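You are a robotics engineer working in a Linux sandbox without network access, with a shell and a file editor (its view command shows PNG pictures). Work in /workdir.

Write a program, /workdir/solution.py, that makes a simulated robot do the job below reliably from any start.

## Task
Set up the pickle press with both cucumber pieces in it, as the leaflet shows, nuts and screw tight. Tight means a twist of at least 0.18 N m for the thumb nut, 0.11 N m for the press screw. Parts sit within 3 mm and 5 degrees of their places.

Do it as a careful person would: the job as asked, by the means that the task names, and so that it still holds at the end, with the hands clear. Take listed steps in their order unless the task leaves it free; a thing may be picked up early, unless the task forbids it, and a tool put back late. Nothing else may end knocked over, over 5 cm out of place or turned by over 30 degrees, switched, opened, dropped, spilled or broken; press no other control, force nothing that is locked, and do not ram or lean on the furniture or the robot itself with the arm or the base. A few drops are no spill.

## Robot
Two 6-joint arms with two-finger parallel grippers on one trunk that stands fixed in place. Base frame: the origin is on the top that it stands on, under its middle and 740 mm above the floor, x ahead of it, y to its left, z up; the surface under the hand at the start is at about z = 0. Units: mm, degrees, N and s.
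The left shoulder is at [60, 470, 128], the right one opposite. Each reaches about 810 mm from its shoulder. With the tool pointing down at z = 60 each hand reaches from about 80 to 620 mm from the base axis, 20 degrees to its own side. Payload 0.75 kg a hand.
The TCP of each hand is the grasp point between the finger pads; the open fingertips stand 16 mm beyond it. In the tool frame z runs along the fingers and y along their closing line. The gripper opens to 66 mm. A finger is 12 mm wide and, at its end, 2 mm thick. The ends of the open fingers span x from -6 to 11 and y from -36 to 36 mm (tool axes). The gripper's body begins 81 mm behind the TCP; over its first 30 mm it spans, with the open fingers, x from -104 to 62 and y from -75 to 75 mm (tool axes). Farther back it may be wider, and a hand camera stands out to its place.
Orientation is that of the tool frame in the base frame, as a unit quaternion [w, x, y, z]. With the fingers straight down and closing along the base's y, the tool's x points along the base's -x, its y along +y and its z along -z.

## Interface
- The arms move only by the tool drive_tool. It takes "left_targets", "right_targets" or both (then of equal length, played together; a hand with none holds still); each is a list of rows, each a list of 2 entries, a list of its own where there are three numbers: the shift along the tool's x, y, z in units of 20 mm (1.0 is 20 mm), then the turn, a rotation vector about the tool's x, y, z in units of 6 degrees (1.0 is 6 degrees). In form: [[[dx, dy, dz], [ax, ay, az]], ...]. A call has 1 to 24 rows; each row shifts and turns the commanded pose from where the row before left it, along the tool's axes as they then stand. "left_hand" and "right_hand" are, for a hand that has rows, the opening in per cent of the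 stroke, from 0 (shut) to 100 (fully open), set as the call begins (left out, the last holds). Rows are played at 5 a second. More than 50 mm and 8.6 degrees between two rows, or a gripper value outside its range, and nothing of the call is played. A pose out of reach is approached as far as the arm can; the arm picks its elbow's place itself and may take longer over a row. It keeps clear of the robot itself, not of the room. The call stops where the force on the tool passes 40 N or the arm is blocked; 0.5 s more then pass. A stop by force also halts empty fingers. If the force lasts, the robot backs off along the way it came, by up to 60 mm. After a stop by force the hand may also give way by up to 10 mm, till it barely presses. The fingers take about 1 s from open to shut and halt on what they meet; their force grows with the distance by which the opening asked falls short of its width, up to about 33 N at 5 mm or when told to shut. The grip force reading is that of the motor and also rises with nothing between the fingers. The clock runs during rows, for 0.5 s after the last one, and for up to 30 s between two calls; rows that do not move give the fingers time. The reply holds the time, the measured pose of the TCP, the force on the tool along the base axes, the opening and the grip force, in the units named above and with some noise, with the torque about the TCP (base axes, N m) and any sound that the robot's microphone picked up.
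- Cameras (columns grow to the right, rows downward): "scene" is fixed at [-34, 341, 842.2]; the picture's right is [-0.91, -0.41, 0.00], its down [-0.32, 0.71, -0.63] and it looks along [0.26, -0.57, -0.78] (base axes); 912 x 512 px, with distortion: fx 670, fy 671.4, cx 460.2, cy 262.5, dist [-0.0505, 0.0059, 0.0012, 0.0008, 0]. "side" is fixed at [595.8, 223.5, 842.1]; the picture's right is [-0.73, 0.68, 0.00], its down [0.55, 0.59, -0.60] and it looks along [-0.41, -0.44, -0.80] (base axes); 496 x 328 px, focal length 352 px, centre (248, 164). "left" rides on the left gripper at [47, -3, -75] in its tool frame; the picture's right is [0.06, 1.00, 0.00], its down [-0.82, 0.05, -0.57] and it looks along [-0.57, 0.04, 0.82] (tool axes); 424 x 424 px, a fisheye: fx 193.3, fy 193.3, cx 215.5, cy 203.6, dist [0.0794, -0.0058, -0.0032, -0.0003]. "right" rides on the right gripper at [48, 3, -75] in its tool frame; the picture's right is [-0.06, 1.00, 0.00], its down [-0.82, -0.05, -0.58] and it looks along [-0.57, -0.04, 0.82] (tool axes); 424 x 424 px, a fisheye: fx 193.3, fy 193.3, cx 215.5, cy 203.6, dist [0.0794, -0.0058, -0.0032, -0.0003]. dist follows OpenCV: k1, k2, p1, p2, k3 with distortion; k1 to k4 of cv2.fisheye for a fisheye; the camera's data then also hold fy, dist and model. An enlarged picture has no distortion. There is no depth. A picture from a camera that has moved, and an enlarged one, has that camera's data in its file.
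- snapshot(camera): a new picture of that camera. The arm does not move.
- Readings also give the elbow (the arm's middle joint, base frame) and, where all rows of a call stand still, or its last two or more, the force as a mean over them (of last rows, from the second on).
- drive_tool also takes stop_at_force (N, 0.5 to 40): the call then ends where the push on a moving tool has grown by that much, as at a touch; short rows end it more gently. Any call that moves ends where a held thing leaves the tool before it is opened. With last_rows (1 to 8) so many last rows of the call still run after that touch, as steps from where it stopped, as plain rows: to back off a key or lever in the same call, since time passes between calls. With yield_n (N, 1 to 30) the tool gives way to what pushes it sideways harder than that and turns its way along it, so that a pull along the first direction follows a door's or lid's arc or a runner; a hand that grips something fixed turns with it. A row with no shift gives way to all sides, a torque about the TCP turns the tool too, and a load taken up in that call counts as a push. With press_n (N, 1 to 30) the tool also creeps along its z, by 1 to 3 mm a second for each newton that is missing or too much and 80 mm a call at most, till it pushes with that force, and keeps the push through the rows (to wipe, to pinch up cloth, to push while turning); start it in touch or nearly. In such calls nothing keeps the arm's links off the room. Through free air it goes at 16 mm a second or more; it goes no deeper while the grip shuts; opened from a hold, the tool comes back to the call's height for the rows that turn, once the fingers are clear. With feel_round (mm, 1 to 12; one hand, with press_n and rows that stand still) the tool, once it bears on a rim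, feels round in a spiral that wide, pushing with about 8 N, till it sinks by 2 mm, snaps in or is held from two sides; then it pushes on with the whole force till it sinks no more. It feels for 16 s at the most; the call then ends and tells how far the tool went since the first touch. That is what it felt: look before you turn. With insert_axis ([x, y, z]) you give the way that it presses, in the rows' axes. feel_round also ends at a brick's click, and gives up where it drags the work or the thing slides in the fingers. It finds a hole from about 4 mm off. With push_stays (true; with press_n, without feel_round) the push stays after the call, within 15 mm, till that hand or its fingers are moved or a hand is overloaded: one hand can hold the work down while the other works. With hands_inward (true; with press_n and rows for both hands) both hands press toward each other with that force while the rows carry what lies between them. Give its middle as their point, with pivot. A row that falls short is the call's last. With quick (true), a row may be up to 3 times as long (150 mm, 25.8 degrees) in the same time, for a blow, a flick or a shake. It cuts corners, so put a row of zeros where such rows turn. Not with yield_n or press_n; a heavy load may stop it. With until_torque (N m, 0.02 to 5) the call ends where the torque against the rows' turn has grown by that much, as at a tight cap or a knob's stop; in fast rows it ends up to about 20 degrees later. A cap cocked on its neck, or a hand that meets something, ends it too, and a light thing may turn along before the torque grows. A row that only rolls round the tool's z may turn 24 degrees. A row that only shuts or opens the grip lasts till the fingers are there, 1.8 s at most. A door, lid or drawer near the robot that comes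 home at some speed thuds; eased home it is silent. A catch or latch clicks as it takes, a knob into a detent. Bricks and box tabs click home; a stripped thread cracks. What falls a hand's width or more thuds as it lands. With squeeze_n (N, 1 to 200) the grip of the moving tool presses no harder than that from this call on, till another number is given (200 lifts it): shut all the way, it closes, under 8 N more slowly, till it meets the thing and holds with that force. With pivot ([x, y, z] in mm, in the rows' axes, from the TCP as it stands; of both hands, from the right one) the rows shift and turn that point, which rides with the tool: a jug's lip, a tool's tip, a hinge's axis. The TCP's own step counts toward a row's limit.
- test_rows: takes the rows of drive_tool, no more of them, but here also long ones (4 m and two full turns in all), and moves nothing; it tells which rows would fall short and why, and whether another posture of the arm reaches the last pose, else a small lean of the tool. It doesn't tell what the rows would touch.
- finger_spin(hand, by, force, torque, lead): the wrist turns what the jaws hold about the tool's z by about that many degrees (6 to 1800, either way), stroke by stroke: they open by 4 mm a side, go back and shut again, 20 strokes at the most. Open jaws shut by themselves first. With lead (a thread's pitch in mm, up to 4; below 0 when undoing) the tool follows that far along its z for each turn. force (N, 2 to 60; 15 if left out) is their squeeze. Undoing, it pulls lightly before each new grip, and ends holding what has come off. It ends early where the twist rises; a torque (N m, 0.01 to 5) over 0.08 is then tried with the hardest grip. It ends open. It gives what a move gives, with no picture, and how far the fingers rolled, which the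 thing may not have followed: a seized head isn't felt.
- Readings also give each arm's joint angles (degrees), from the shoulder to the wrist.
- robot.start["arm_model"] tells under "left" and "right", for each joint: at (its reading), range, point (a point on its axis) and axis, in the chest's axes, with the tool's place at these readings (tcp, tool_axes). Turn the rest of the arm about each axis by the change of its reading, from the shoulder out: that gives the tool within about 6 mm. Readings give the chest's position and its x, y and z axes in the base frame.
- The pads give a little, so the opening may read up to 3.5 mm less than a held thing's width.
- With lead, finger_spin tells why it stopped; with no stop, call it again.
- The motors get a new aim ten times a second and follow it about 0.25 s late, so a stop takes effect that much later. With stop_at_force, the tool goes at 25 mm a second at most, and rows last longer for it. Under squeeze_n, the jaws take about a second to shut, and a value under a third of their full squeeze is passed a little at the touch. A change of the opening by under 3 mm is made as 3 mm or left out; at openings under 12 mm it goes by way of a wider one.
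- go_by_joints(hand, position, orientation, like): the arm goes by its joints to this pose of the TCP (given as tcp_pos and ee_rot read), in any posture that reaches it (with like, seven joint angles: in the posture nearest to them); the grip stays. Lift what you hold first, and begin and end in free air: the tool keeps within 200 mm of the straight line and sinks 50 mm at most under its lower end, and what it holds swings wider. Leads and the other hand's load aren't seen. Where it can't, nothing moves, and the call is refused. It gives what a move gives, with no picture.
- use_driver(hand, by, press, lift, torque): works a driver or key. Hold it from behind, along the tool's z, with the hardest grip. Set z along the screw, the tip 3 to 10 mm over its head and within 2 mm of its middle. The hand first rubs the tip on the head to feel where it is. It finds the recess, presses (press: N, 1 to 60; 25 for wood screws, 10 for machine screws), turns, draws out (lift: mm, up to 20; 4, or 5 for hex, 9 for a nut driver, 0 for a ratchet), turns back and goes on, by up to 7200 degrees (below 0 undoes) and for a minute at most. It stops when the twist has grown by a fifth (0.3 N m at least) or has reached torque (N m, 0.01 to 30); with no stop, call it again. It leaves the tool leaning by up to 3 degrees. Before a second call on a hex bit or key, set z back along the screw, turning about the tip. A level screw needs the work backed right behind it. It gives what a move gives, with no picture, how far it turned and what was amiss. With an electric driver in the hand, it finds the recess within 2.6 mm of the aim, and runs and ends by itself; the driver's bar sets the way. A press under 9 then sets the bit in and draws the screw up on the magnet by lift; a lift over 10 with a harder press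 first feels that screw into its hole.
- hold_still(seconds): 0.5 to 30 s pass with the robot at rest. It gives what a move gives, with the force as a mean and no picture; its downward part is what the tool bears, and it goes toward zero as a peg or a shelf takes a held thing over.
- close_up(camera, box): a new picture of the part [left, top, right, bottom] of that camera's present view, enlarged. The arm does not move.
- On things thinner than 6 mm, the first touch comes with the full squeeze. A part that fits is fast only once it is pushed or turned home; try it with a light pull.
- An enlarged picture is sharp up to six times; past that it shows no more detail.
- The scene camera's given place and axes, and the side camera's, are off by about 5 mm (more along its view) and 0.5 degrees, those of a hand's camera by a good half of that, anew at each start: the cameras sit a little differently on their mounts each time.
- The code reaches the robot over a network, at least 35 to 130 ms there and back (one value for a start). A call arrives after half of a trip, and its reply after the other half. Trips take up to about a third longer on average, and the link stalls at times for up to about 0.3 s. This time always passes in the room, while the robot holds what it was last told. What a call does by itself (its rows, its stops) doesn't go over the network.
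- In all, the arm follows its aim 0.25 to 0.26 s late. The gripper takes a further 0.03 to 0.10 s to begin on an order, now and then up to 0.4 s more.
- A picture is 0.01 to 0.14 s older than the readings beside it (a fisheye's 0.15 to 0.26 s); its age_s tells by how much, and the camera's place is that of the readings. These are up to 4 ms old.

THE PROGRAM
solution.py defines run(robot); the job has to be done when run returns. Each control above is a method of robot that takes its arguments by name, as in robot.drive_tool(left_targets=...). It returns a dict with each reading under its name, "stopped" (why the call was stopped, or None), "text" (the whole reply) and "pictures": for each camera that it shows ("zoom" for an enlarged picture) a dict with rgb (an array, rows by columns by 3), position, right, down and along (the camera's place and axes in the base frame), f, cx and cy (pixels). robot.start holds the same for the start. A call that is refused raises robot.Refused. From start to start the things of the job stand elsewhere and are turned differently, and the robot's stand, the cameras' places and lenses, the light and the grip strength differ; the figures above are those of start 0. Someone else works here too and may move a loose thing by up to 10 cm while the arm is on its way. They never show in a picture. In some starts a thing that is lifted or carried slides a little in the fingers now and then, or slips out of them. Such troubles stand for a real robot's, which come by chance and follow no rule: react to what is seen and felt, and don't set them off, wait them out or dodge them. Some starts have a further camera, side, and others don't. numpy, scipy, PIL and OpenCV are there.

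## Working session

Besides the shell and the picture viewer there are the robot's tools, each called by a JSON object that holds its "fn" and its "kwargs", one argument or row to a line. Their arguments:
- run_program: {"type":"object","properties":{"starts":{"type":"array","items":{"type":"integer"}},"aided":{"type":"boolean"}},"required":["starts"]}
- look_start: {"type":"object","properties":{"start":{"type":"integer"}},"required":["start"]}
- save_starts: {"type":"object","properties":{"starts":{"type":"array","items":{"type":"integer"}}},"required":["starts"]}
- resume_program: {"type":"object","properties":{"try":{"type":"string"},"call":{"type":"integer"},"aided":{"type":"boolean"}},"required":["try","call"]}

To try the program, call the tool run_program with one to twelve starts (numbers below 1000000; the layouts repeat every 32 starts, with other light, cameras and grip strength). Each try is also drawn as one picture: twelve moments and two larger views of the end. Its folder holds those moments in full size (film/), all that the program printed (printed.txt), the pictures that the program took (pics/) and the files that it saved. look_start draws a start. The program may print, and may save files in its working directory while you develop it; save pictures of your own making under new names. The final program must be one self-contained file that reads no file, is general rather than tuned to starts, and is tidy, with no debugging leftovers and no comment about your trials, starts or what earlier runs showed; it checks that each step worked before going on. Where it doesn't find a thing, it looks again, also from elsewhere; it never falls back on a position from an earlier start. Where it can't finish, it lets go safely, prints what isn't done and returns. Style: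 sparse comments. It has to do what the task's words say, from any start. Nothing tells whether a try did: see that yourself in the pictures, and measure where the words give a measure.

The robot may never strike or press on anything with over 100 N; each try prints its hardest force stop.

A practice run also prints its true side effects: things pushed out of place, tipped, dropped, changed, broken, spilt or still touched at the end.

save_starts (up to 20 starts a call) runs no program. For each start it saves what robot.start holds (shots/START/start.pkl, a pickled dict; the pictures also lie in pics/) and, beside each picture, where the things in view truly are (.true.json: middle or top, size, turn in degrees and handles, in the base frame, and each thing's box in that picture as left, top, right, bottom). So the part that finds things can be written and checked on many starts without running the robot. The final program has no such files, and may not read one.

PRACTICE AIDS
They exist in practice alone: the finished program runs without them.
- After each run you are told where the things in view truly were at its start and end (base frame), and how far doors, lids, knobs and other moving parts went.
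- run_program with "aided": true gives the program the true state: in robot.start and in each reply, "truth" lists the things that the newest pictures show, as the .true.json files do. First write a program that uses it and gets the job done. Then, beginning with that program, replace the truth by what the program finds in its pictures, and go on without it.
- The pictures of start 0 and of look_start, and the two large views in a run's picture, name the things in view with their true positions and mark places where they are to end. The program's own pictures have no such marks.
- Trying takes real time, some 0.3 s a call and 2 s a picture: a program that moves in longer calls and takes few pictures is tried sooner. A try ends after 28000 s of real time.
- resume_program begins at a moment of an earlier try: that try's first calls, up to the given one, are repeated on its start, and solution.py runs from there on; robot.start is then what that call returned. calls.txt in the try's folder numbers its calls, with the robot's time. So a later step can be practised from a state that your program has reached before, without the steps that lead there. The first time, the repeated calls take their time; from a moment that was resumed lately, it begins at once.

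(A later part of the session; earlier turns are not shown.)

View /workdir/runs/072_start216/film.png

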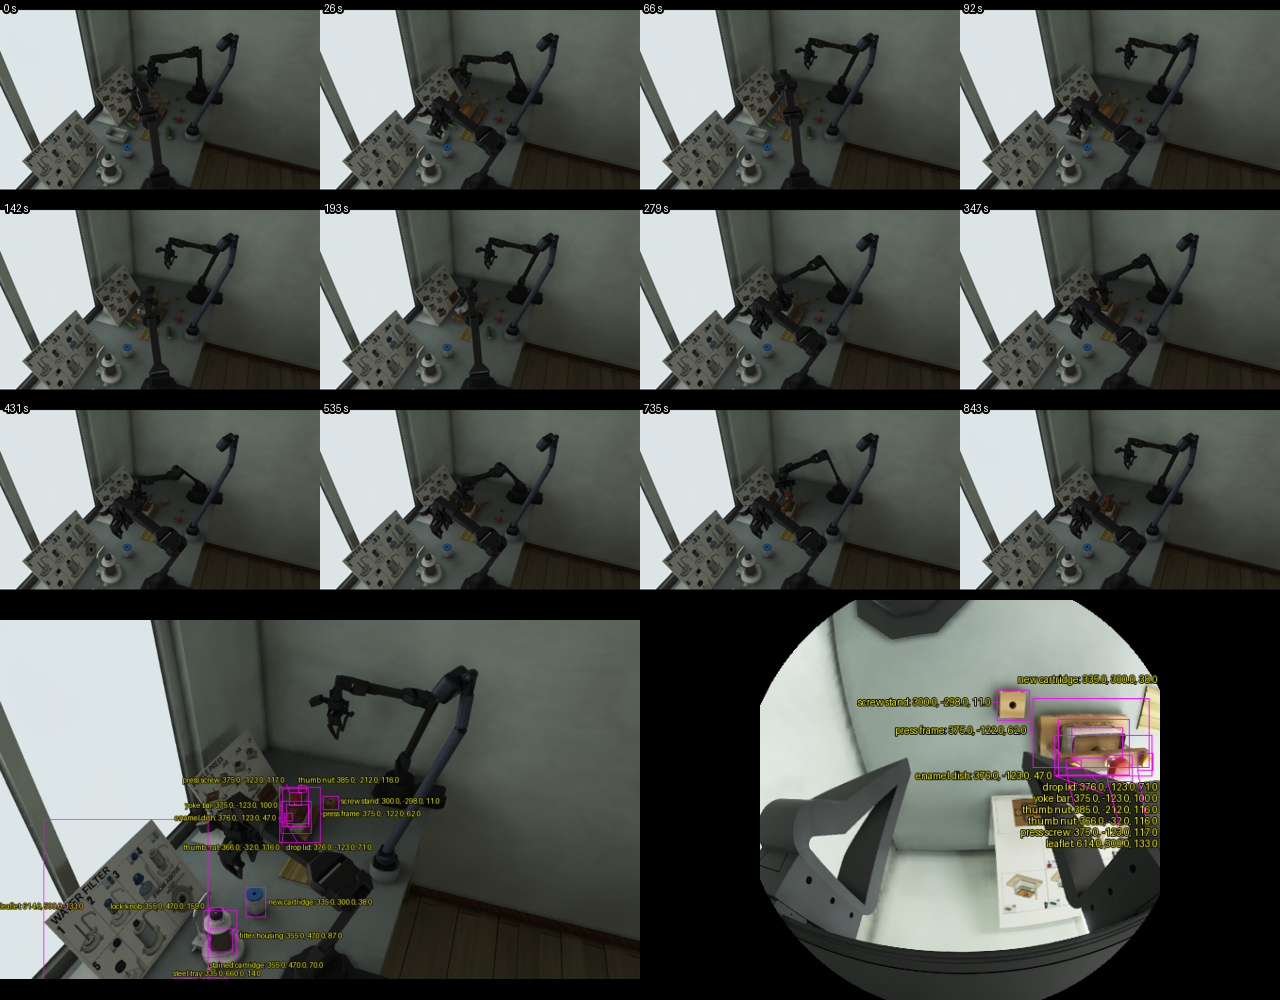

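```bash
cd /workdir; cat solution.py | sed -n 1,700p
```

```text
"""Assembles the pickle press: dish, cucumbers, lid, yoke, thumb nuts, press screw.

Poses are 4 x 4 matrices in the base frame; lengths are in mm, angles in degrees.
"""
import contextlib
import itertools
from collections import namedtuple
from functools import lru_cache

import cv2
import numpy as np
from scipy.spatial.transform import Rotation

norm, inv = np.linalg.norm, np.linalg.inv


class Failed(Exception):
    """A step cannot be carried on."""


class Retry(Exception):
    """The part is not where it was thought to be; its step begins again."""


# ---------------------------------------------------------------- geometry

def vec(*v):
    return np.array(v, float)


def unit(v):
    return v / (norm(v, axis=-1, keepdims=True) + 1e-12)


def pose(p=(0, 0, 0), R=None):
    T = np.eye(4)
    T[:3, 3] = p
    if R is not None:
        T[:3, :3] = R
    return T


def shift(x=0, y=0, z=0):
    return pose((x, y, z))


def turn(x=0, y=0, z=0):
    return pose(R=cv2.Rodrigues(np.radians(vec(x, y, z)))[0])


def apply(T, P):
    return np.asarray(P, float) @ T[:3, :3].T + T[:3, 3]


def rotvec(R):
    return np.degrees(Rotation.from_matrix(R[:3, :3]).as_rotvec())


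def nudge(T, twist):
    """T moved by twist[:3] and turned about its own origin by twist[3:], both in base axes."""
    return pose(T[:3, 3] + twist[:3], (turn(*twist[3:]) @ T)[:3, :3])


def between(A, B):
    """The twist that nudges A onto B."""
    return np.r_[B[:3, 3] - A[:3, 3], rotvec(B[:3, :3] @ A[:3, :3].T)]


def blend(A, B, share):
    return nudge(A, between(A, B) * share)


def angle(a, b):
    return np.degrees(np.arctan2(norm(np.cross(a, b)), np.dot(a, b)))


def heading(v):
    return np.degrees(np.arctan2(v[1], v[0]))


def tilt(T):
    return angle(T[:3, 2], (0, 0, 1))


def flat(x, y, z, yaw):
    return shift(x, y, z) @ turn(z=yaw)


def apart(A, B):
    return norm(A[:2, 3] - B[:2, 3])


def halves(T):
    return [T, T @ turn(z=180)]


def nearest(poses, T):
    return min(poses, key=lambda P: norm(between(P, T)))


def around(p, reach):
    return p[0] - reach, p[0] + reach, p[1] - reach, p[1] + reach


DOWN = turn(y=180)

# ---------------------------------------------------------------- arm kinematics

UPPER, CRANK, FORE, HAND = 300.0, 60.0, 300.0, 199.7
Q_LOW = vec(-170, -100, 25, -120, 10, -168)
Q_HIGH = vec(170, 67, 172, 120, 122, 168)


def chain(shoulder, q):
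    """Tool pose, and the axis of each joint with a point on it."""
    A = pose(shoulder) @ turn(z=q[0])
    E = A @ turn(y=q[1]) @ shift(CRANK, 0, UPPER) @ turn(y=q[2])
    W = E @ shift(z=FORE) @ turn(z=q[3]) @ turn(y=q[4])
    T = W @ turn(z=q[5]) @ shift(z=HAND)
    axes = np.array([A[:3, 2], A[:3, 1], A[:3, 1], E[:3, 2], W[:3, 1], W[:3, 2]])
    points = np.array([shoulder, shoulder, E[:3, 3], W[:3, 3], W[:3, 3], W[:3, 3]])
    return T, axes, points


def twists(shoulder, q):
    """The tool's twist for a degree of each joint."""
    T, axes, points = chain(shoulder, q)
    return np.hstack([np.radians(np.cross(axes, T[:3, 3] - points)), axes]).T


def joints(shoulder, T):
    """Joint angles for a tool pose, elbow up; out of reach the elbow comes out straight."""
    w = T[:3, 3] - HAND * T[:3, 2] - shoulder
    r, upper, crank = norm(w[:2]), np.hypot(UPPER, CRANK), np.arctan2(CRANK, UPPER)
    bend = np.arccos(np.clip((w @ w - upper ** 2 - FORE ** 2) / (2 * upper * FORE), -1, 1))
    lean = np.arctan2(r, w[2]) - np.arctan2(FORE * np.sin(bend), upper + FORE * np.cos(bend))
    q = np.degrees([np.arctan2(w[1], w[0]), lean - crank, bend + crank])
    M = (turn(z=q[0]) @ turn(y=q[1] + q[2]))[:3, :3].T @ T[:3, :3]
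    wrist = np.arctan2(M[1, 2], M[0, 2]), np.arccos(np.clip(M[2, 2], -1, 1)), np.arctan2(M[2, 1], -M[2, 0])
    return np.r_[q, np.degrees(wrist)]


class Rig:
    """How an arm and its camera truly lie: joint offsets (6), sag (2) and camera mount (6)."""

    SIGMA = vec(1.5, 1.0, 1.5, 4.0, 2.5, 3.0, 0.8, 0.8, 3.0, 3.0, 3.0, 0.5, 0.5, 0.5)

    def __init__(self, shoulder, mount):
        self.shoulder, self.mount = shoulder, mount
        self.x, self.mean, self.sigma = np.zeros(14), np.zeros(14), self.SIGMA.copy()

    def levers(self, q):
        _, _, points = chain(self.shoulder, q)
        return norm(points[3, :2] - points[1, :2]) / 400 - 1, norm(points[3, :2] - points[2, :2]) / 300 - 1

    def offsets(self, q):
        d = self.x[:6].copy()
        d[1:3] += self.x[6:8] * self.levers(q)
        return d

    def tool(self, q):
        return chain(self.shoulder, q + self.offsets(q))[0]

    def solve(self, T):
        q = joints(self.shoulder, T)
        return q - self.offsets(q)

    def eye(self):
        """The camera in the tool frame; its mount error turns about the TCP."""
        return pose(self.x[8:11]) @ turn(*self.x[11:]) @ self.mount

    def jacobian(self, q):
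        """The camera's twist for each of the 14 figures."""
        T, axes, points = chain(self.shoulder, q + self.offsets(q))
        c, R = (T @ self.eye())[:3, 3], T[:3, :3].T
        J = np.hstack([np.radians(np.cross(axes, c - points)), axes])
        sag = J[1:3] * vec(*self.levers(q))[:, None]
        return np.vstack([J, sag, np.hstack([R, 0 * R]), np.hstack([np.radians(np.cross(R, c - T[:3, 3])), R])]).T


# ---------------------------------------------------------------- cameras

def camera_pose(picture):
    u, _, vt = np.linalg.svd(np.stack([picture["right"], picture["down"], picture["along"]], 1))
    return pose(picture["position"], u @ vt)


def sample(image, uv):
    grid = uv.reshape(len(uv), -1, 2).astype(np.float32)
    out = cv2.remap(image, grid[..., 0], grid[..., 1], cv2.INTER_LINEAR, borderMode=cv2.BORDER_REPLICATE)
    return out.reshape(uv.shape[:-1] + image.shape[2:])


class View:
    """One picture of a hand's camera and where it was taken from."""

    def __init__(self, picture, rig, q, width, gain=None):
        self.f = vec(picture["f"], picture.get("fy", picture["f"]))
        self.c = vec(picture["cx"], picture["cy"]) - 0.5
        self.model, self.k = picture.get("model"), picture.get("dist")
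        self.rig, self.q, self.width = rig, q, width
        self.slack, self.colours = np.zeros(6), None
        rgb = np.asarray(picture["rgb"], np.float32)
        self.gain = self._white(rgb) if gain is None else gain
        self.rgb = rgb * self.gain
        self.size = vec(rgb.shape[1], rgb.shape[0])
        self.place()
        self.mask = self.hand_mask(self.tool, width)

    @staticmethod
    def _white(rgb):
        px = rgb[::3, ::3].reshape(-1, 3)
        top = px.max(1)
        grey = px[(top > 70) & (top < 235) & (np.ptp(px, axis=1) < 0.22 * top)]
        if len(grey) < 200:
            return np.ones(3, np.float32)
        return np.median(grey.mean(1, keepdims=True) / grey, axis=0).astype(np.float32)

    def place(self):
        self.T = nudge(self.rig.tool(self.q) @ self.rig.eye(), self.slack)
        self.origin, self.tool = self.T[:3, 3], self.T @ inv(self.rig.eye())

    def project(self, P):
        x, y, z = np.moveaxis((np.asarray(P, float) - self.origin) @ self.T[:3, :3], -1, 0)
        k = self.k
        if self.model == "fisheye":
            r = np.hypot(x, y) + 1e-9
            t = np.arctan2(r, z)
            s = np.minimum(t * t, 2.0)
            g = t * (1 + s * (k[0] + s * (k[1] + s * (k[2] + s * k[3])))) / r
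            u, v = x * g, y * g
        else:
            z = np.maximum(z, 1e-3)
            u, v = x / z, y / z
            if k is not None:
                s = np.minimum(u * u + v * v, 2.0)
                g = 1 + s * (k[0] + s * (k[1] + s * k[4]))
                u, v = (u * g + 2 * k[2] * u * v + k[3] * (s + 2 * u * u),
                        v * g + 2 * k[3] * u * v + k[2] * (s + 2 * v * v))
        return np.stack([u, v], -1) * self.f + self.c

    def inside(self, uv, margin=2):
        ok = ((uv > margin) & (uv < self.size - 1 - margin)).all(-1)
        if self.model == "fisheye":
            ok &= norm(uv - self.c, axis=-1) < 1.19 * self.f[0] - margin
        return ok

    def lay_onto(self, thing, seen):
        """Moves the camera so that what it shows at the pose seen comes to lie on the thing."""
        self.slack = between(self.T, thing.T @ inv(seen) @ self.T)
        self.place()

    def hand_mask(self, tool, width):
        """True where a hand's fingers or their rail fill the picture."""
        mask = np.zeros(self.rgb.shape[:2], np.uint8)
        for piece in gripper_pieces(width):
            uv = np.clip(self.project(apply(tool, piece)), -2e4, 2e4)
            cv2.fillConvexPoly(mask, cv2.convexHull(np.round(uv).astype(np.int32)), 1)
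        size = 2 * int(max(3, self.f[0] / 100)) + 1
        return cv2.dilate(mask, np.ones((size, size), np.uint8))

    def shows(self, uv):
        return self.inside(uv) & (sample(self.mask, uv) == 0)


# ---------------------------------------------------------------- the parts

BASE_TOP, SEAT_Z, SEAT_TOP, SHOULDER_Z, STUD_TOP, POST_X = 20.0, 22.0, 28.0, 92.0, 124.0, 90.0
DISH_L, DISH_W, DISH_H, DISH_WALL, DISH_FLOOR = 130.0, 85.0, 50.0, 3.0, 4.0
CUCUMBER_R, LID_H, YOKE_H, NUT_H, HUB_H, STAND_H = 15.0, 30.0, 16.0, 16.0, 4.0, 22.0
KNOB_HALF, LOBES, SCREW_TIP = 9.0, 1.4, -51.0
NUT_START, NUT_END, SCREW_START, SCREW_END = 115.0, 108.0, 154.0, 137.0
ON_EDGE = shift(z=YOKE_H / 2) @ turn(x=90)  # in the yoke: its middle, with z toward a narrow side

# Solids are upright prisms: length, width, corner radius, bottom, top, x of the middle, wall.
SOLIDS = {
    "frame": [(224, 130, 2, 0, BASE_TOP, 0, 0), (147, 102, 12, BASE_TOP, SEAT_TOP, 0, 6)]
    + [(16, 16, 8, BASE_TOP, SHOULDER_Z, x, 0) for x in (-POST_X, POST_X)]
    + [(8, 8, 4, SHOULDER_Z, STUD_TOP, x, 0) for x in (-POST_X, POST_X)],
    "dish": [(DISH_L, DISH_W, 10, 0, DISH_H, 0, DISH_WALL), (DISH_L, DISH_W, 10, 0, DISH_FLOOR, 0, 0)],
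    "cucumber": [(30, 30, 15, -50, 50, 0, 0)],
    "lid": [(118, 73, 8, 0, 8, 0, 0), (28, 28, 14, 8, LID_H, 0, 0)],
    "yoke": [(216, 34, 1, 0, YOKE_H, 0, 0)],
    "nut": [(28, 28, 14, HUB_H, NUT_H, 0, 0), (17, 17, 8.5, 0, HUB_H, 0, 0)],
    "screw": [(42, 42, 21, -KNOB_HALF, KNOB_HALF, 0, 0), (12, 12, 6, SCREW_TIP, -KNOB_HALF, 0, 0)],
    "stand": [(48, 48, 1, 0, STAND_H, 0, 0)],
    "board": [(100, 112, 1, 0, 9, 0, 0)],
    "cartridge": [(54, 54, 27, 0, 75, 0, 0)],
}


def prism_distance(P, solid):
    length, width, r, bottom, top, x, wall = solid
    a, b = np.abs(P[..., 0] - x) - length / 2 + r, np.abs(P[..., 1]) - width / 2 + r
    side = np.hypot(np.maximum(a, 0), np.maximum(b, 0)) + np.minimum(np.maximum(a, b), 0) - r
    if wall:
        side = np.abs(side + wall / 2) - wall / 2
    up = np.maximum(bottom - P[..., 2], P[..., 2] - top)
    return np.hypot(np.maximum(side, 0), np.maximum(up, 0)) + np.minimum(np.maximum(side, up), 0)


@lru_cache(maxsize=None)
def rim_points(length, width, r, step=4.0):
    """Points round a rounded rectangle, with their outward normals."""
    points, normals = [], []
    for k in range(4):
        a, b = (length / 2, width / 2) if k % 2 == 0 else (width / 2, length / 2)
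        n, m = int(2 * (b - r) / step), (int(np.clip(r / 2, 4, 7)) if r > 2.5 else 0)
        arc = (np.arange(m) + 0.5) * np.pi / 2 / max(m, 1)
        out = np.column_stack([np.cos(arc), np.sin(arc), 0 * arc])
        side = np.column_stack([np.full(n, a), ((np.arange(n) + 0.5) / max(n, 1) * 2 - 1) * (b - r), np.zeros(n)])
        R = turn(z=90 * k)
        points.append(apply(R, np.vstack([side, vec(a - r, b - r, 0) + r * out])))
        normals.append(apply(R, np.vstack([np.tile(vec(1, 0, 0), (n, 1)), out])))
    return np.vstack(points), np.vstack(normals)


# An edge is (points, tangents, outward directions, look); the look says what changes across it.

def loop(length, width, r, z, look, x=0.0):
    P, N = rim_points(length, width, r)
    return P + (x, 0, z), np.cross((0, 0, 1), N), N, look


def ring(r, z, look, x=0.0):
    return loop(2 * r, 2 * r, r, z, look, x)


def outline(eye, length, width, r, bottom, top, look):
    P, T, N, _ = loop(length, width, r, 0, look)
    near = ((eye - P) * N).sum(1) > 0
    if eye[2] < bottom:
        near = ~near
    P[:, 2] = np.where(near, bottom, top)
    return P, T, N, look


def end_arc(eye, r, z, outward, look):
    """The half of an end face's rim that is part of the outline."""
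    P, T, N, _ = ring(r, z, look)
    keep = (unit(eye - P) * N).sum(1) * np.sign((z - eye[2]) * outward) > 0.12
    return P[keep], T[keep], unit(N[keep] + (0, 0, outward)), look


def knob_rims(eye, outward):
    """At a grazing angle the knob's end face may look pale, and then its near rim shows."""
    slope = (eye[2] * outward - 8) / norm(eye[:2])
    P, T, N, look = ring(20.2, 8.3 * outward, "band")
    near = ((unit(eye - P) * N).sum(1) > 0.12) & (-0.45 < slope < (0.25 if outward > 0 else 0.05))
    rims = [(P[near], T[near], 0 * N[near] + (0, 0, outward), look)]
    return rims if -0.45 < slope < 0.05 else rims + [end_arc(eye, 20.6, 7.6 * outward, outward, "red")]


def flanks(eye, r, bottom, top, look, x=0.0):
    d = eye[:2] - (x, 0)
    z = np.linspace(bottom, top, max(3, int((top - bottom) / 2.5)) if norm(d) > 1.3 * r else 0)
    a = np.arctan2(d[1], d[0]) + np.arccos(min(1, r / (norm(d) + 1e-9))) * np.repeat([1, -1], len(z))
    N = np.column_stack([np.cos(a), np.sin(a), 0 * a])
    return r * N + np.column_stack([0 * a + x, 0 * a, np.tile(z, 2)]), np.tile(vec(0, 0, 1), (len(a), 1)), N, look


def edges_of(kind, eye):
    if kind == "frame":
        studs = [e for x in (-POST_X, POST_X)
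                 for e in (flanks(eye, 4, SHOULDER_Z + 3, STUD_TOP - 2, "steel", x), ring(3, STUD_TOP, "steel", x))]
        return [outline(eye, 224, 130, 1, 0, BASE_TOP, "wood")] + studs
    if kind == "dish":
        return [loop(DISH_L - 2.4, DISH_W - 2.4, 8.8, DISH_H - 0.8, "bead")]
    if kind == "cucumber":
        return [flanks(eye, 14.7, -48, 48, "green")] + [
            end_arc(eye, 14.7, 49.8 * s, s, "green") for s in (-1, 1)]
    if kind == "lid":
        return [outline(eye, 117.2, 72.2, 8, 0, 8, "wood"), ring(10.5, LID_H, "disc")]
    if kind == "yoke" and abs(eye[1]) > 2 * abs(eye[2] - YOKE_H / 2):
        P, T, N, look = outline(apply(inv(ON_EDGE), eye), 215.6, 15.6, 1, -17, 17, "wood")
        return [(apply(ON_EDGE, P), T @ ON_EDGE[:3, :3].T, N @ ON_EDGE[:3, :3].T, look)]
    if kind == "yoke":
        return [outline(eye, 215.6, 33.6, 1, 0, YOKE_H, "wood"), ring(6.5, YOKE_H, "hole"), ring(12, YOKE_H, "insert")] + [
            ring(4.6, YOKE_H, "hole", x) for x in (-POST_X, POST_X)]
    if kind == "nut":
        rise = unit(eye - (0, 0, NUT_H / 2))[2]
        if abs(rise) > 0.55:
            return [ring(13.85, NUT_H if rise > 0 else HUB_H, "brass"), ring(4.37, NUT_H if rise > 0 else 0.8, "bore")]
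        return [flanks(eye, 13.5, HUB_H + 1, NUT_H - 1, "brass"), flanks(eye, 8.5, 0.5, HUB_H - 1, "brass")] + [
            end_arc(eye, r, z, way, "brass") for r, z, way in ((13.7, NUT_H, 1), (13.7, HUB_H, -1), (8.5, 0, -1))]
< truncated lines 386-426 >
...       for length, width, r, bottom, top, x, _ in self.solids
                          for z in np.linspace(bottom, top, 2 + int((top - bottom) / 25))])


# The finger's cross-section along the tool's z: z, x from, x to, y from, y to (y from the pad).
FINGER = np.array([(16, -1, 9.5, 0, 2), (-35, -22, 19, 6, 21), (-48, -27, 29, 8, 25), (-60, -31, 27, 9, 25),
                   (-72, -22, 23, 10, 25)], float)


def finger_points(width, side, low=-72.0, high=16.0, step=6.0):
    z = np.linspace(low, high, int((high - low) / step) + 1)
    x0, x1, y0, y1 = (np.interp(z, FINGER[::-1, 0], FINGER[::-1, k]) for k in (1, 2, 3, 4))
    return np.vstack([np.column_stack([x0 + (x1 - x0) * a, side * (width / 2 + y), z])
                      for a in np.linspace(0, 1, 4) for y in (y0, y1)])


def gripper_pieces(width):
    rail = np.array([(x, y, z) for x, z in ((-22, -66), (22, -74)) for y in (-75, -30, 0, 30, 75)], float)
    return [finger_points(width, s, *span) for s in (-1, 1) for span in ((-35, 16), (-72, -36))] + [rail]


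# The rest of the hand as balls (x, y, z, radius): rail, the two cameras, motor and wrist.
BODY = np.array([(0, y, -99, 23) for y in (-56, -28, 0, 28, 56)] + [(48, 0, -82, 17), (30, 0, -105, 20)]
                + [(x, y, z, 22) for x, z in ((-50, -116), (-84, -116), (-99, -128)) for y in (-6, 6)]
                + [(0, 0, z, 38) for z in (-130, -165, -200)], float)
HULL = [(204, 180, 10, -240, -60, -28, 0), (80, 120, 10, -60, 26, 0, 0)]


@lru_cache(maxsize=64)
def hand_balls(width):
    fingers = np.vstack([finger_points(width, s, step=9.0) for s in (-1, 1)])
    return np.vstack([np.column_stack([fingers, np.zeros(len(fingers))]), BODY])


class Fingers(Thing):
    """The open fingers, whose outline shows where the camera sits on the hand."""

    def __init__(self, view):
        super().__init__("fingers", view.tool, vec(4, 4, 4, 1e-3, 1e-3, 1e-3), [(1, 1, 0, 0, 1, 0, 0)])
        self.width = view.width

    def edges(self, origin):
        lines = (((8.5, 0.2, 16), (0, 0.2, 16), (0, -1, 0.5)), ((-1.4, 0.45, 14), (-17, 5.3, -24), (-1, -1, 0)),
                 ((9.8, 2.5, 14), (16.6, 15.1, -20), (1, 1, 0)))
        out = []
        for side, (a, b, n) in itertools.product((-1, 1), lines):
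            mirror = vec(1, side, 1)
            P = (np.linspace(a, b, 14) + (0, self.width / 2, 0)) * mirror
            out.append((P, np.tile(unit(P[1] - P[0]), (14, 1)), np.tile(unit(vec(*n)) * mirror, (14, 1)), "dark"))
        return out


# ---------------------------------------------------------------- fitting outlines to pictures

SLACK = vec(0.15, 0.15, 0.15, 0.06, 0.06, 0.06)  # how far one view may lie off what its arm's figures say


def hidden(P, origin, thing, others):
    """Which points lie behind something, seen from origin."""
    d = origin - P
    steps = np.minimum(np.geomspace(2.5, 160, 26)[None, :], norm(d, axis=1)[:, None])
    Q = P[:, None] + unit(d)[:, None] * steps[..., None]
    out = thing.distance(Q).min(1) < -1.0
    for other in others:
        if other is not thing and other.distance(P).min() < 160:
            out |= other.distance(Q).min(1) < 0.5
    return out


def strength(profile, look, step, width):
    """How much the colours along each search line look like the wanted edge, place by place."""
    lag = int(round((1 if look in ("steel", "tip", "bead", "dark", "hole") else 1.5) / step))
    rise = np.roll(profile, -lag, 1) - np.roll(profile, lag, 1)
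    rise /= np.clip(profile.mean((1, 2), keepdims=True) / 120, 0.5, 1)
    if look in ("steel", "tip"):
        return norm(rise, axis=2) * 0.6
    rise = rise @ np.float32(LOOKS[look])
    if look == "bead":
        half, at = np.round(np.maximum(width, 2) / 2 / step).astype(int)[:, None], np.arange(rise.shape[1])
        inner, outer = (np.take_along_axis(rise, (at + s * half) % len(at), 1) for s in (-1, 1))
        return 1.5 * np.sqrt(np.maximum(-inner, 0) * np.maximum(outer, 0))
    return rise


def match_edges(view, thing, reach, others):
    """Finds the thing's edges within reach (mm) of where its pose puts them."""
    mask = view.mask * (thing.kind != "fingers")
    groups = [g for g in thing.edges(view.origin) if len(g[0]) and (g[3] != "tip" or reach < 3.1)]
    if not groups:
        return None
    local, tangent, outward = (np.vstack([g[k] for g in groups]) for k in range(3))
    group = np.concatenate([np.full(len(g[0]), k) for k, g in enumerate(groups)])
    P, R = apply(thing.T, local), thing.T[:3, :3]
    uv = view.project(P)
    keep = view.inside(uv)
    if keep.any():
        keep[keep] = (sample(mask, uv[keep][:, None])[:, 0] == 0) & ~hidden(P[keep], view.origin, thing, others)
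    if keep.sum() < 4:
        return None
    local, P, uv, group = local[keep], P[keep], uv[keep], group[keep]
    along = (view.project(P + 0.1 * tangent[keep] @ R.T) - uv) * 10
    normal = unit(along[:, ::-1] * (1, -1))
    normal *= np.sign(((view.project(P + 0.1 * outward[keep] @ R.T) - uv) * normal).sum(1))[:, None]
    across = unit(np.cross(P - view.origin, tangent[keep] @ R.T))
    scale = norm(view.project(P + 0.1 * across) - uv, axis=1) * 10
    span = float(np.clip(reach * np.median(scale), 1.5, 70))
    step = 0.5 if span < 10 else 1.0
    pad = 3 + (1.6 * scale.max() if thing.kind == "dish" else 0)
    s = np.arange(-int((span + pad) / step), int((span + pad) / step) + 1) * step
    lines = uv[:, None] + s[None, :, None] * normal[:, None]
    profile = sum(sample(view.rgb, lines + k * unit(along)[:, None]) for k in (-1, 0, 1)) / 3
    score = np.zeros(lines.shape[:2], np.float32)
    for k, g in enumerate(groups):
        if (group == k).any():
            score[group == k] = strength(profile[group == k], g[3], step, 3 * scale[group == k])
    peak = (score >= np.roll(score, 1, 1)) & (score > np.roll(score, -1, 1)) & (np.abs(s) <= span)
    peak &= view.inside(lines) & (sample(mask, lines) == 0)
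    best = np.clip((score * peak * (1 - 0.5 * (s / span) ** 2)).argmax(1), 1, len(s) - 2)
    a, b, c = (score[np.arange(len(best)), best + k] for k in (-1, 0, 1))
    offset = s[best] + step * np.clip((a - c) / (2 * (a - 2 * b + c) - 1e-6), -0.5, 0.5)
    found = (b > 11) & peak[np.arange(len(best)), best]
    lobed = np.array([g[3] == "red" for g in groups])[group]
    noise, near = np.hypot(0.9, scale * np.where(lobed, LOBES, 0.3)), np.hypot(1, scale * np.where(lobed, LOBES, 0.8))
    return dict(view=view, thing=thing, local=local, target=uv + offset[:, None] * normal, normal=normal,
                found=found, scale=scale, span=span, noise=noise, near=near, group=group)


def scan(view, thing, others, reach, step, yaws=(0,)):
    """The thing's pose, shifted and turned on its floor, in which its edges best meet those of the picture."""
    groups = [g for g in thing.edges(view.origin) if g[3] in LOOKS]
    local, outward = (np.vstack([g[k] for g in groups]) for k in (0, 2))
    looks = np.vstack([np.tile(np.float32(LOOKS[g[3]]), (len(g[0]), 1)) for g in groups])
    keep = np.flatnonzero(~hidden(apply(thing.T, local), view.origin, thing, others))
    keep, best = keep[::1 + len(keep) // 70], (0, thing.T)
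    shifts = np.mgrid[-reach:reach + 0.1:step, -reach:reach + 0.1:step, 0:1].reshape(3, -1).T
    for yaw in yaws if len(keep) else ():
        T = nudge(thing.T, vec(0, 0, 0, 0, 0, yaw))
        inner, outer = (view.project(apply(T, local[keep] + s * outward[keep]) + shifts[:, None]) for s in (-step, step))
        rise = ((sample(view.rgb, outer) - sample(view.rgb, inner)) * looks[keep]).sum(-1)
        score = (np.clip(rise, -10, 35) * (view.shows(inner) & view.shows(outer))).sum(1)
        best = max(best, (score.max(), pose(shifts[score.argmax()]) @ T), key=lambda b: b[0])
    return best[1]


def misses(m):
    return ((m["view"].project(apply(m["thing"].T, m["local"])) - m["target"]) * m["normal"]).sum(1)


def fit(views, things, reaches, others=(), calibrate=False):
    """Moves the things (and, if asked, the cameras) until their edges lie on those of the pictures."""
    loose = list(views) if calibrate else []
    rigs = list({id(v.rig): v.rig for v in loose}.values())
    at, size = {}, 0
    for item in list(things) + loose + rigs:
        at[id(item)] = slice(size, size + (14 if isinstance(item, Rig) else 6))
        size = at[id(item)].stop
    begin = [t.T for t in things]
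    sigma = np.concatenate([t.sigma for t in things] + [SLACK] * len(loose) + [r.sigma for r in rigs])
    axes = np.eye(size)
    for t in things:
        axes[at[id(t)], at[id(t)]] = np.kron(np.eye(2), t.axes)
    prior = axes @ np.diag(sigma ** -2.0) @ axes.T
    for reach in reaches:
        matches = [match_edges(v, t, reach, others) for v in views for t in things]
        matches = [m for m in matches if m]
        for narrow in (2, 3.5, 5):
            drift = np.concatenate([between(T, t.T) for T, t in zip(begin, things)] + [v.slack for v in loose]
                                   + [r.x - r.mean for r in rigs])
            H, g = prior.copy(), prior @ drift
            by_rig = {id(v): v.rig.jacobian(v.q) for v in loose}
            for m in matches:
                view, thing = m["view"], m["thing"]
                P = apply(thing.T, m["local"])
                uv, r = view.project(P), misses(m)
                pull = np.column_stack([((view.project(P + 0.05 * e) - uv) * m["normal"]).sum(1) * 20 for e in np.eye(3)])
                J = np.zeros((len(P), size))
                J[:, at[id(thing)]] = np.hstack([pull, np.radians(np.cross(P - thing.p, pull))])
                if calibrate:
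                    J[:, at[id(view)]] = by_view = -np.hstack([pull, np.radians(np.cross(P - view.origin, pull))])
                    J[:, at[id(view.rig)]] = by_view @ by_rig[id(view)]
                w = m["found"] / (1 + (r / np.maximum(m["span"] / narrow, 0.6 * m["noise"])) ** 2) ** 2 / m["noise"] ** 2
                H += J.T @ (J * w[:, None])
                g += J.T @ (w * r)
            move = -np.linalg.solve(H, g)
            for t in things:
                t.T = nudge(t.T, move[at[id(t)]])
            for r in rigs:
                r.x = r.x + move[at[id(r)]]
            for v in loose:
                v.slack = v.slack + move[at[id(v)]]
            for v in views:
                v.place()
    for t in things:
        good = [m["found"] & (np.abs(misses(m)) < m["near"]) for m in matches if m["thing"] is t]
        t.seen = int(sum(g.sum() for g in good))
        t.support = t.seen / max(1, sum(len(g) for g in good))
    return matches


# ---------------------------------------------------------------- finding things

TABLE = (-60, 620, -620, 440)

# colour, height at which it shows, length, width, corner radius, turn after which it looks the same
PATTERNS = {
    "frame": ("wood", 16, 226, 132, 2, 180), "yoke": ("wood", 12, 216, 36, 1, 180), "lid": ("wood", 6, 118, 74, 8, 180),
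    "stand": ("wood", 15, 51, 51, 1, 90), "board": ("straw", 6, 100, 112, 1, 180), "nut": ("brass", 11, 28, 28, 14, 0),
    "cucumber": ("green", 15, 98, 30, 4, 180), "screw": ("red", 21, 25, 41, 5, 180), "cartridge": ("blue", 75, 54, 54, 27, 0),
    "dish": ("bead", DISH_H - 1.5, DISH_L - 3, DISH_W - 3, 8.5, 180),
}


def colour_maps(view):
    """How much each pixel looks like each material, and which pixels show the table's things at all."""
    if view.colours is None:
        hue, sat, val = cv2.split(cv2.cvtColor(view.rgb / 255, cv2.COLOR_RGB2HSV))
        hue = (hue + 60) % 360 - 60

        def over(v, level, soft):
            return np.clip((v - level) / soft + 0.5, 0, 1)

        def shade(low, high, saturation):
            return over(hue, low, 4) * over(-hue, -high, 4) * over(sat, saturation, 0.1) * over(val, 0.2, 0.1)

        size = 2 * int(max(2, view.f[0] / 80)) + 1
        red, blue = view.rgb[..., 0], view.rgb[..., 2]
        dark, cool = (cv2.morphologyEx(v, cv2.MORPH_BLACKHAT, np.ones((size, size))) for v in (red, red - blue))
        bead = over(dark, 12, 12) * over(cool, 5, 6) * over(blue - red, -10, 10)
        maps = dict(
            wood=shade(16, 40, 0.2), brass=shade(39, 60, 0.55), green=shade(72, 140, 0.22), red=shade(-18, 12, 0.35),
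            straw=shade(41, 64, 0.22), blue=shade(190, 220, 0.42), bead=cv2.dilate(bead, np.ones((2, 2))),
            clear=(view.mask == 0) & ((val > 0.24) | (sat > 0.35)))
        view.colours = {name: np.uint8(share * 255) for name, share in maps.items()}
    return view.colours


def plan_view(views, colour, cells):
    """The share of a colour at these points, over all the views, and where any view sees them."""
    total = weight = np.zeros(cells.shape[:2], np.float32)
    for view in views:
        uv, maps, ray = view.project(cells), colour_maps(view), view.origin - cells
        steep = np.clip(unit(ray)[..., 2] - 0.45, 0, 1)
        w = view.inside(uv) * (sample(maps["clear"], uv) / 255) * steep * view.f[0] / norm(ray, axis=-1)
        total, weight = total + w * sample(maps[colour], uv) / 255, weight + w
    return np.float32(total / (weight + 1e-6)), np.float32(weight > 0.01)


def candidates(kind, views, others, area, floor, count):
    """The likeliest places of a thing that lies on this floor: (score, x, y, yaw)."""
    colour, height, length, width, r, period = PATTERNS[kind]
    cell = 2.5 if kind == "dish" else np.clip(length / 30, 2.5, 5)
    x, y = np.meshgrid(np.arange(area[0], area[1], cell), np.arange(area[2], area[3], cell), indexing="ij")
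    cells = np.dstack([x, y, np.full_like(x, floor + height)])
    share, seen = plan_view(views, colour, cells)
    for other in others:
        if other.kind in PATTERNS and other.kind != "dish" and floor < 1 and other.p[2] < 30:
            level = cells * (1, 1, 0) + (0, 0, other.p[2] + (other.kind not in ("cucumber", "screw")))
            if other.kind != "board" or kind == "nut":
                seen *= other.distance(level) > 1
    half = int((np.hypot(length, width) / 2 + 14) / cell)
    grid = np.dstack([*np.mgrid[-half:half + 1, -half:half + 1] * cell, np.zeros((2 * half + 1,) * 2)])
    best, turned = np.full_like(share, -1), np.zeros_like(share)
    for yaw in np.arange(0, period or 1, 5 if length > 100 else 9):
        d = prism_distance(apply(turn(z=-yaw), grid), (length, width, r, -999, 999, 0, 0))
        inner, outer = (np.abs(d) < 2.2, np.abs(np.abs(d) - 9) < 3) if kind == "dish" else (d < -1, np.abs(d - 8) < 4)
        (a, na), (b, nb) = ([cv2.filter2D(m, -1, np.float32(k / k.sum()), borderType=cv2.BORDER_CONSTANT)
                             for m in (share * seen, seen)] for k in (inner, outer))
        score = a / np.maximum(na, 0.7) - b / np.maximum(nb, 0.3)
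        turned[score > best] = yaw
        best = np.maximum(best, score)
    out = []
    while len(out) < count and best.max() > 0.15:
        i = np.unravel_index(best.argmax(), best.shape)
        out.append((best[i], x[i], y[i], turned[i]))
        best[np.hypot(x - x[i], y - y[i]) < max(0.7 * min(length, width), 0.3 * length)] = -1
```

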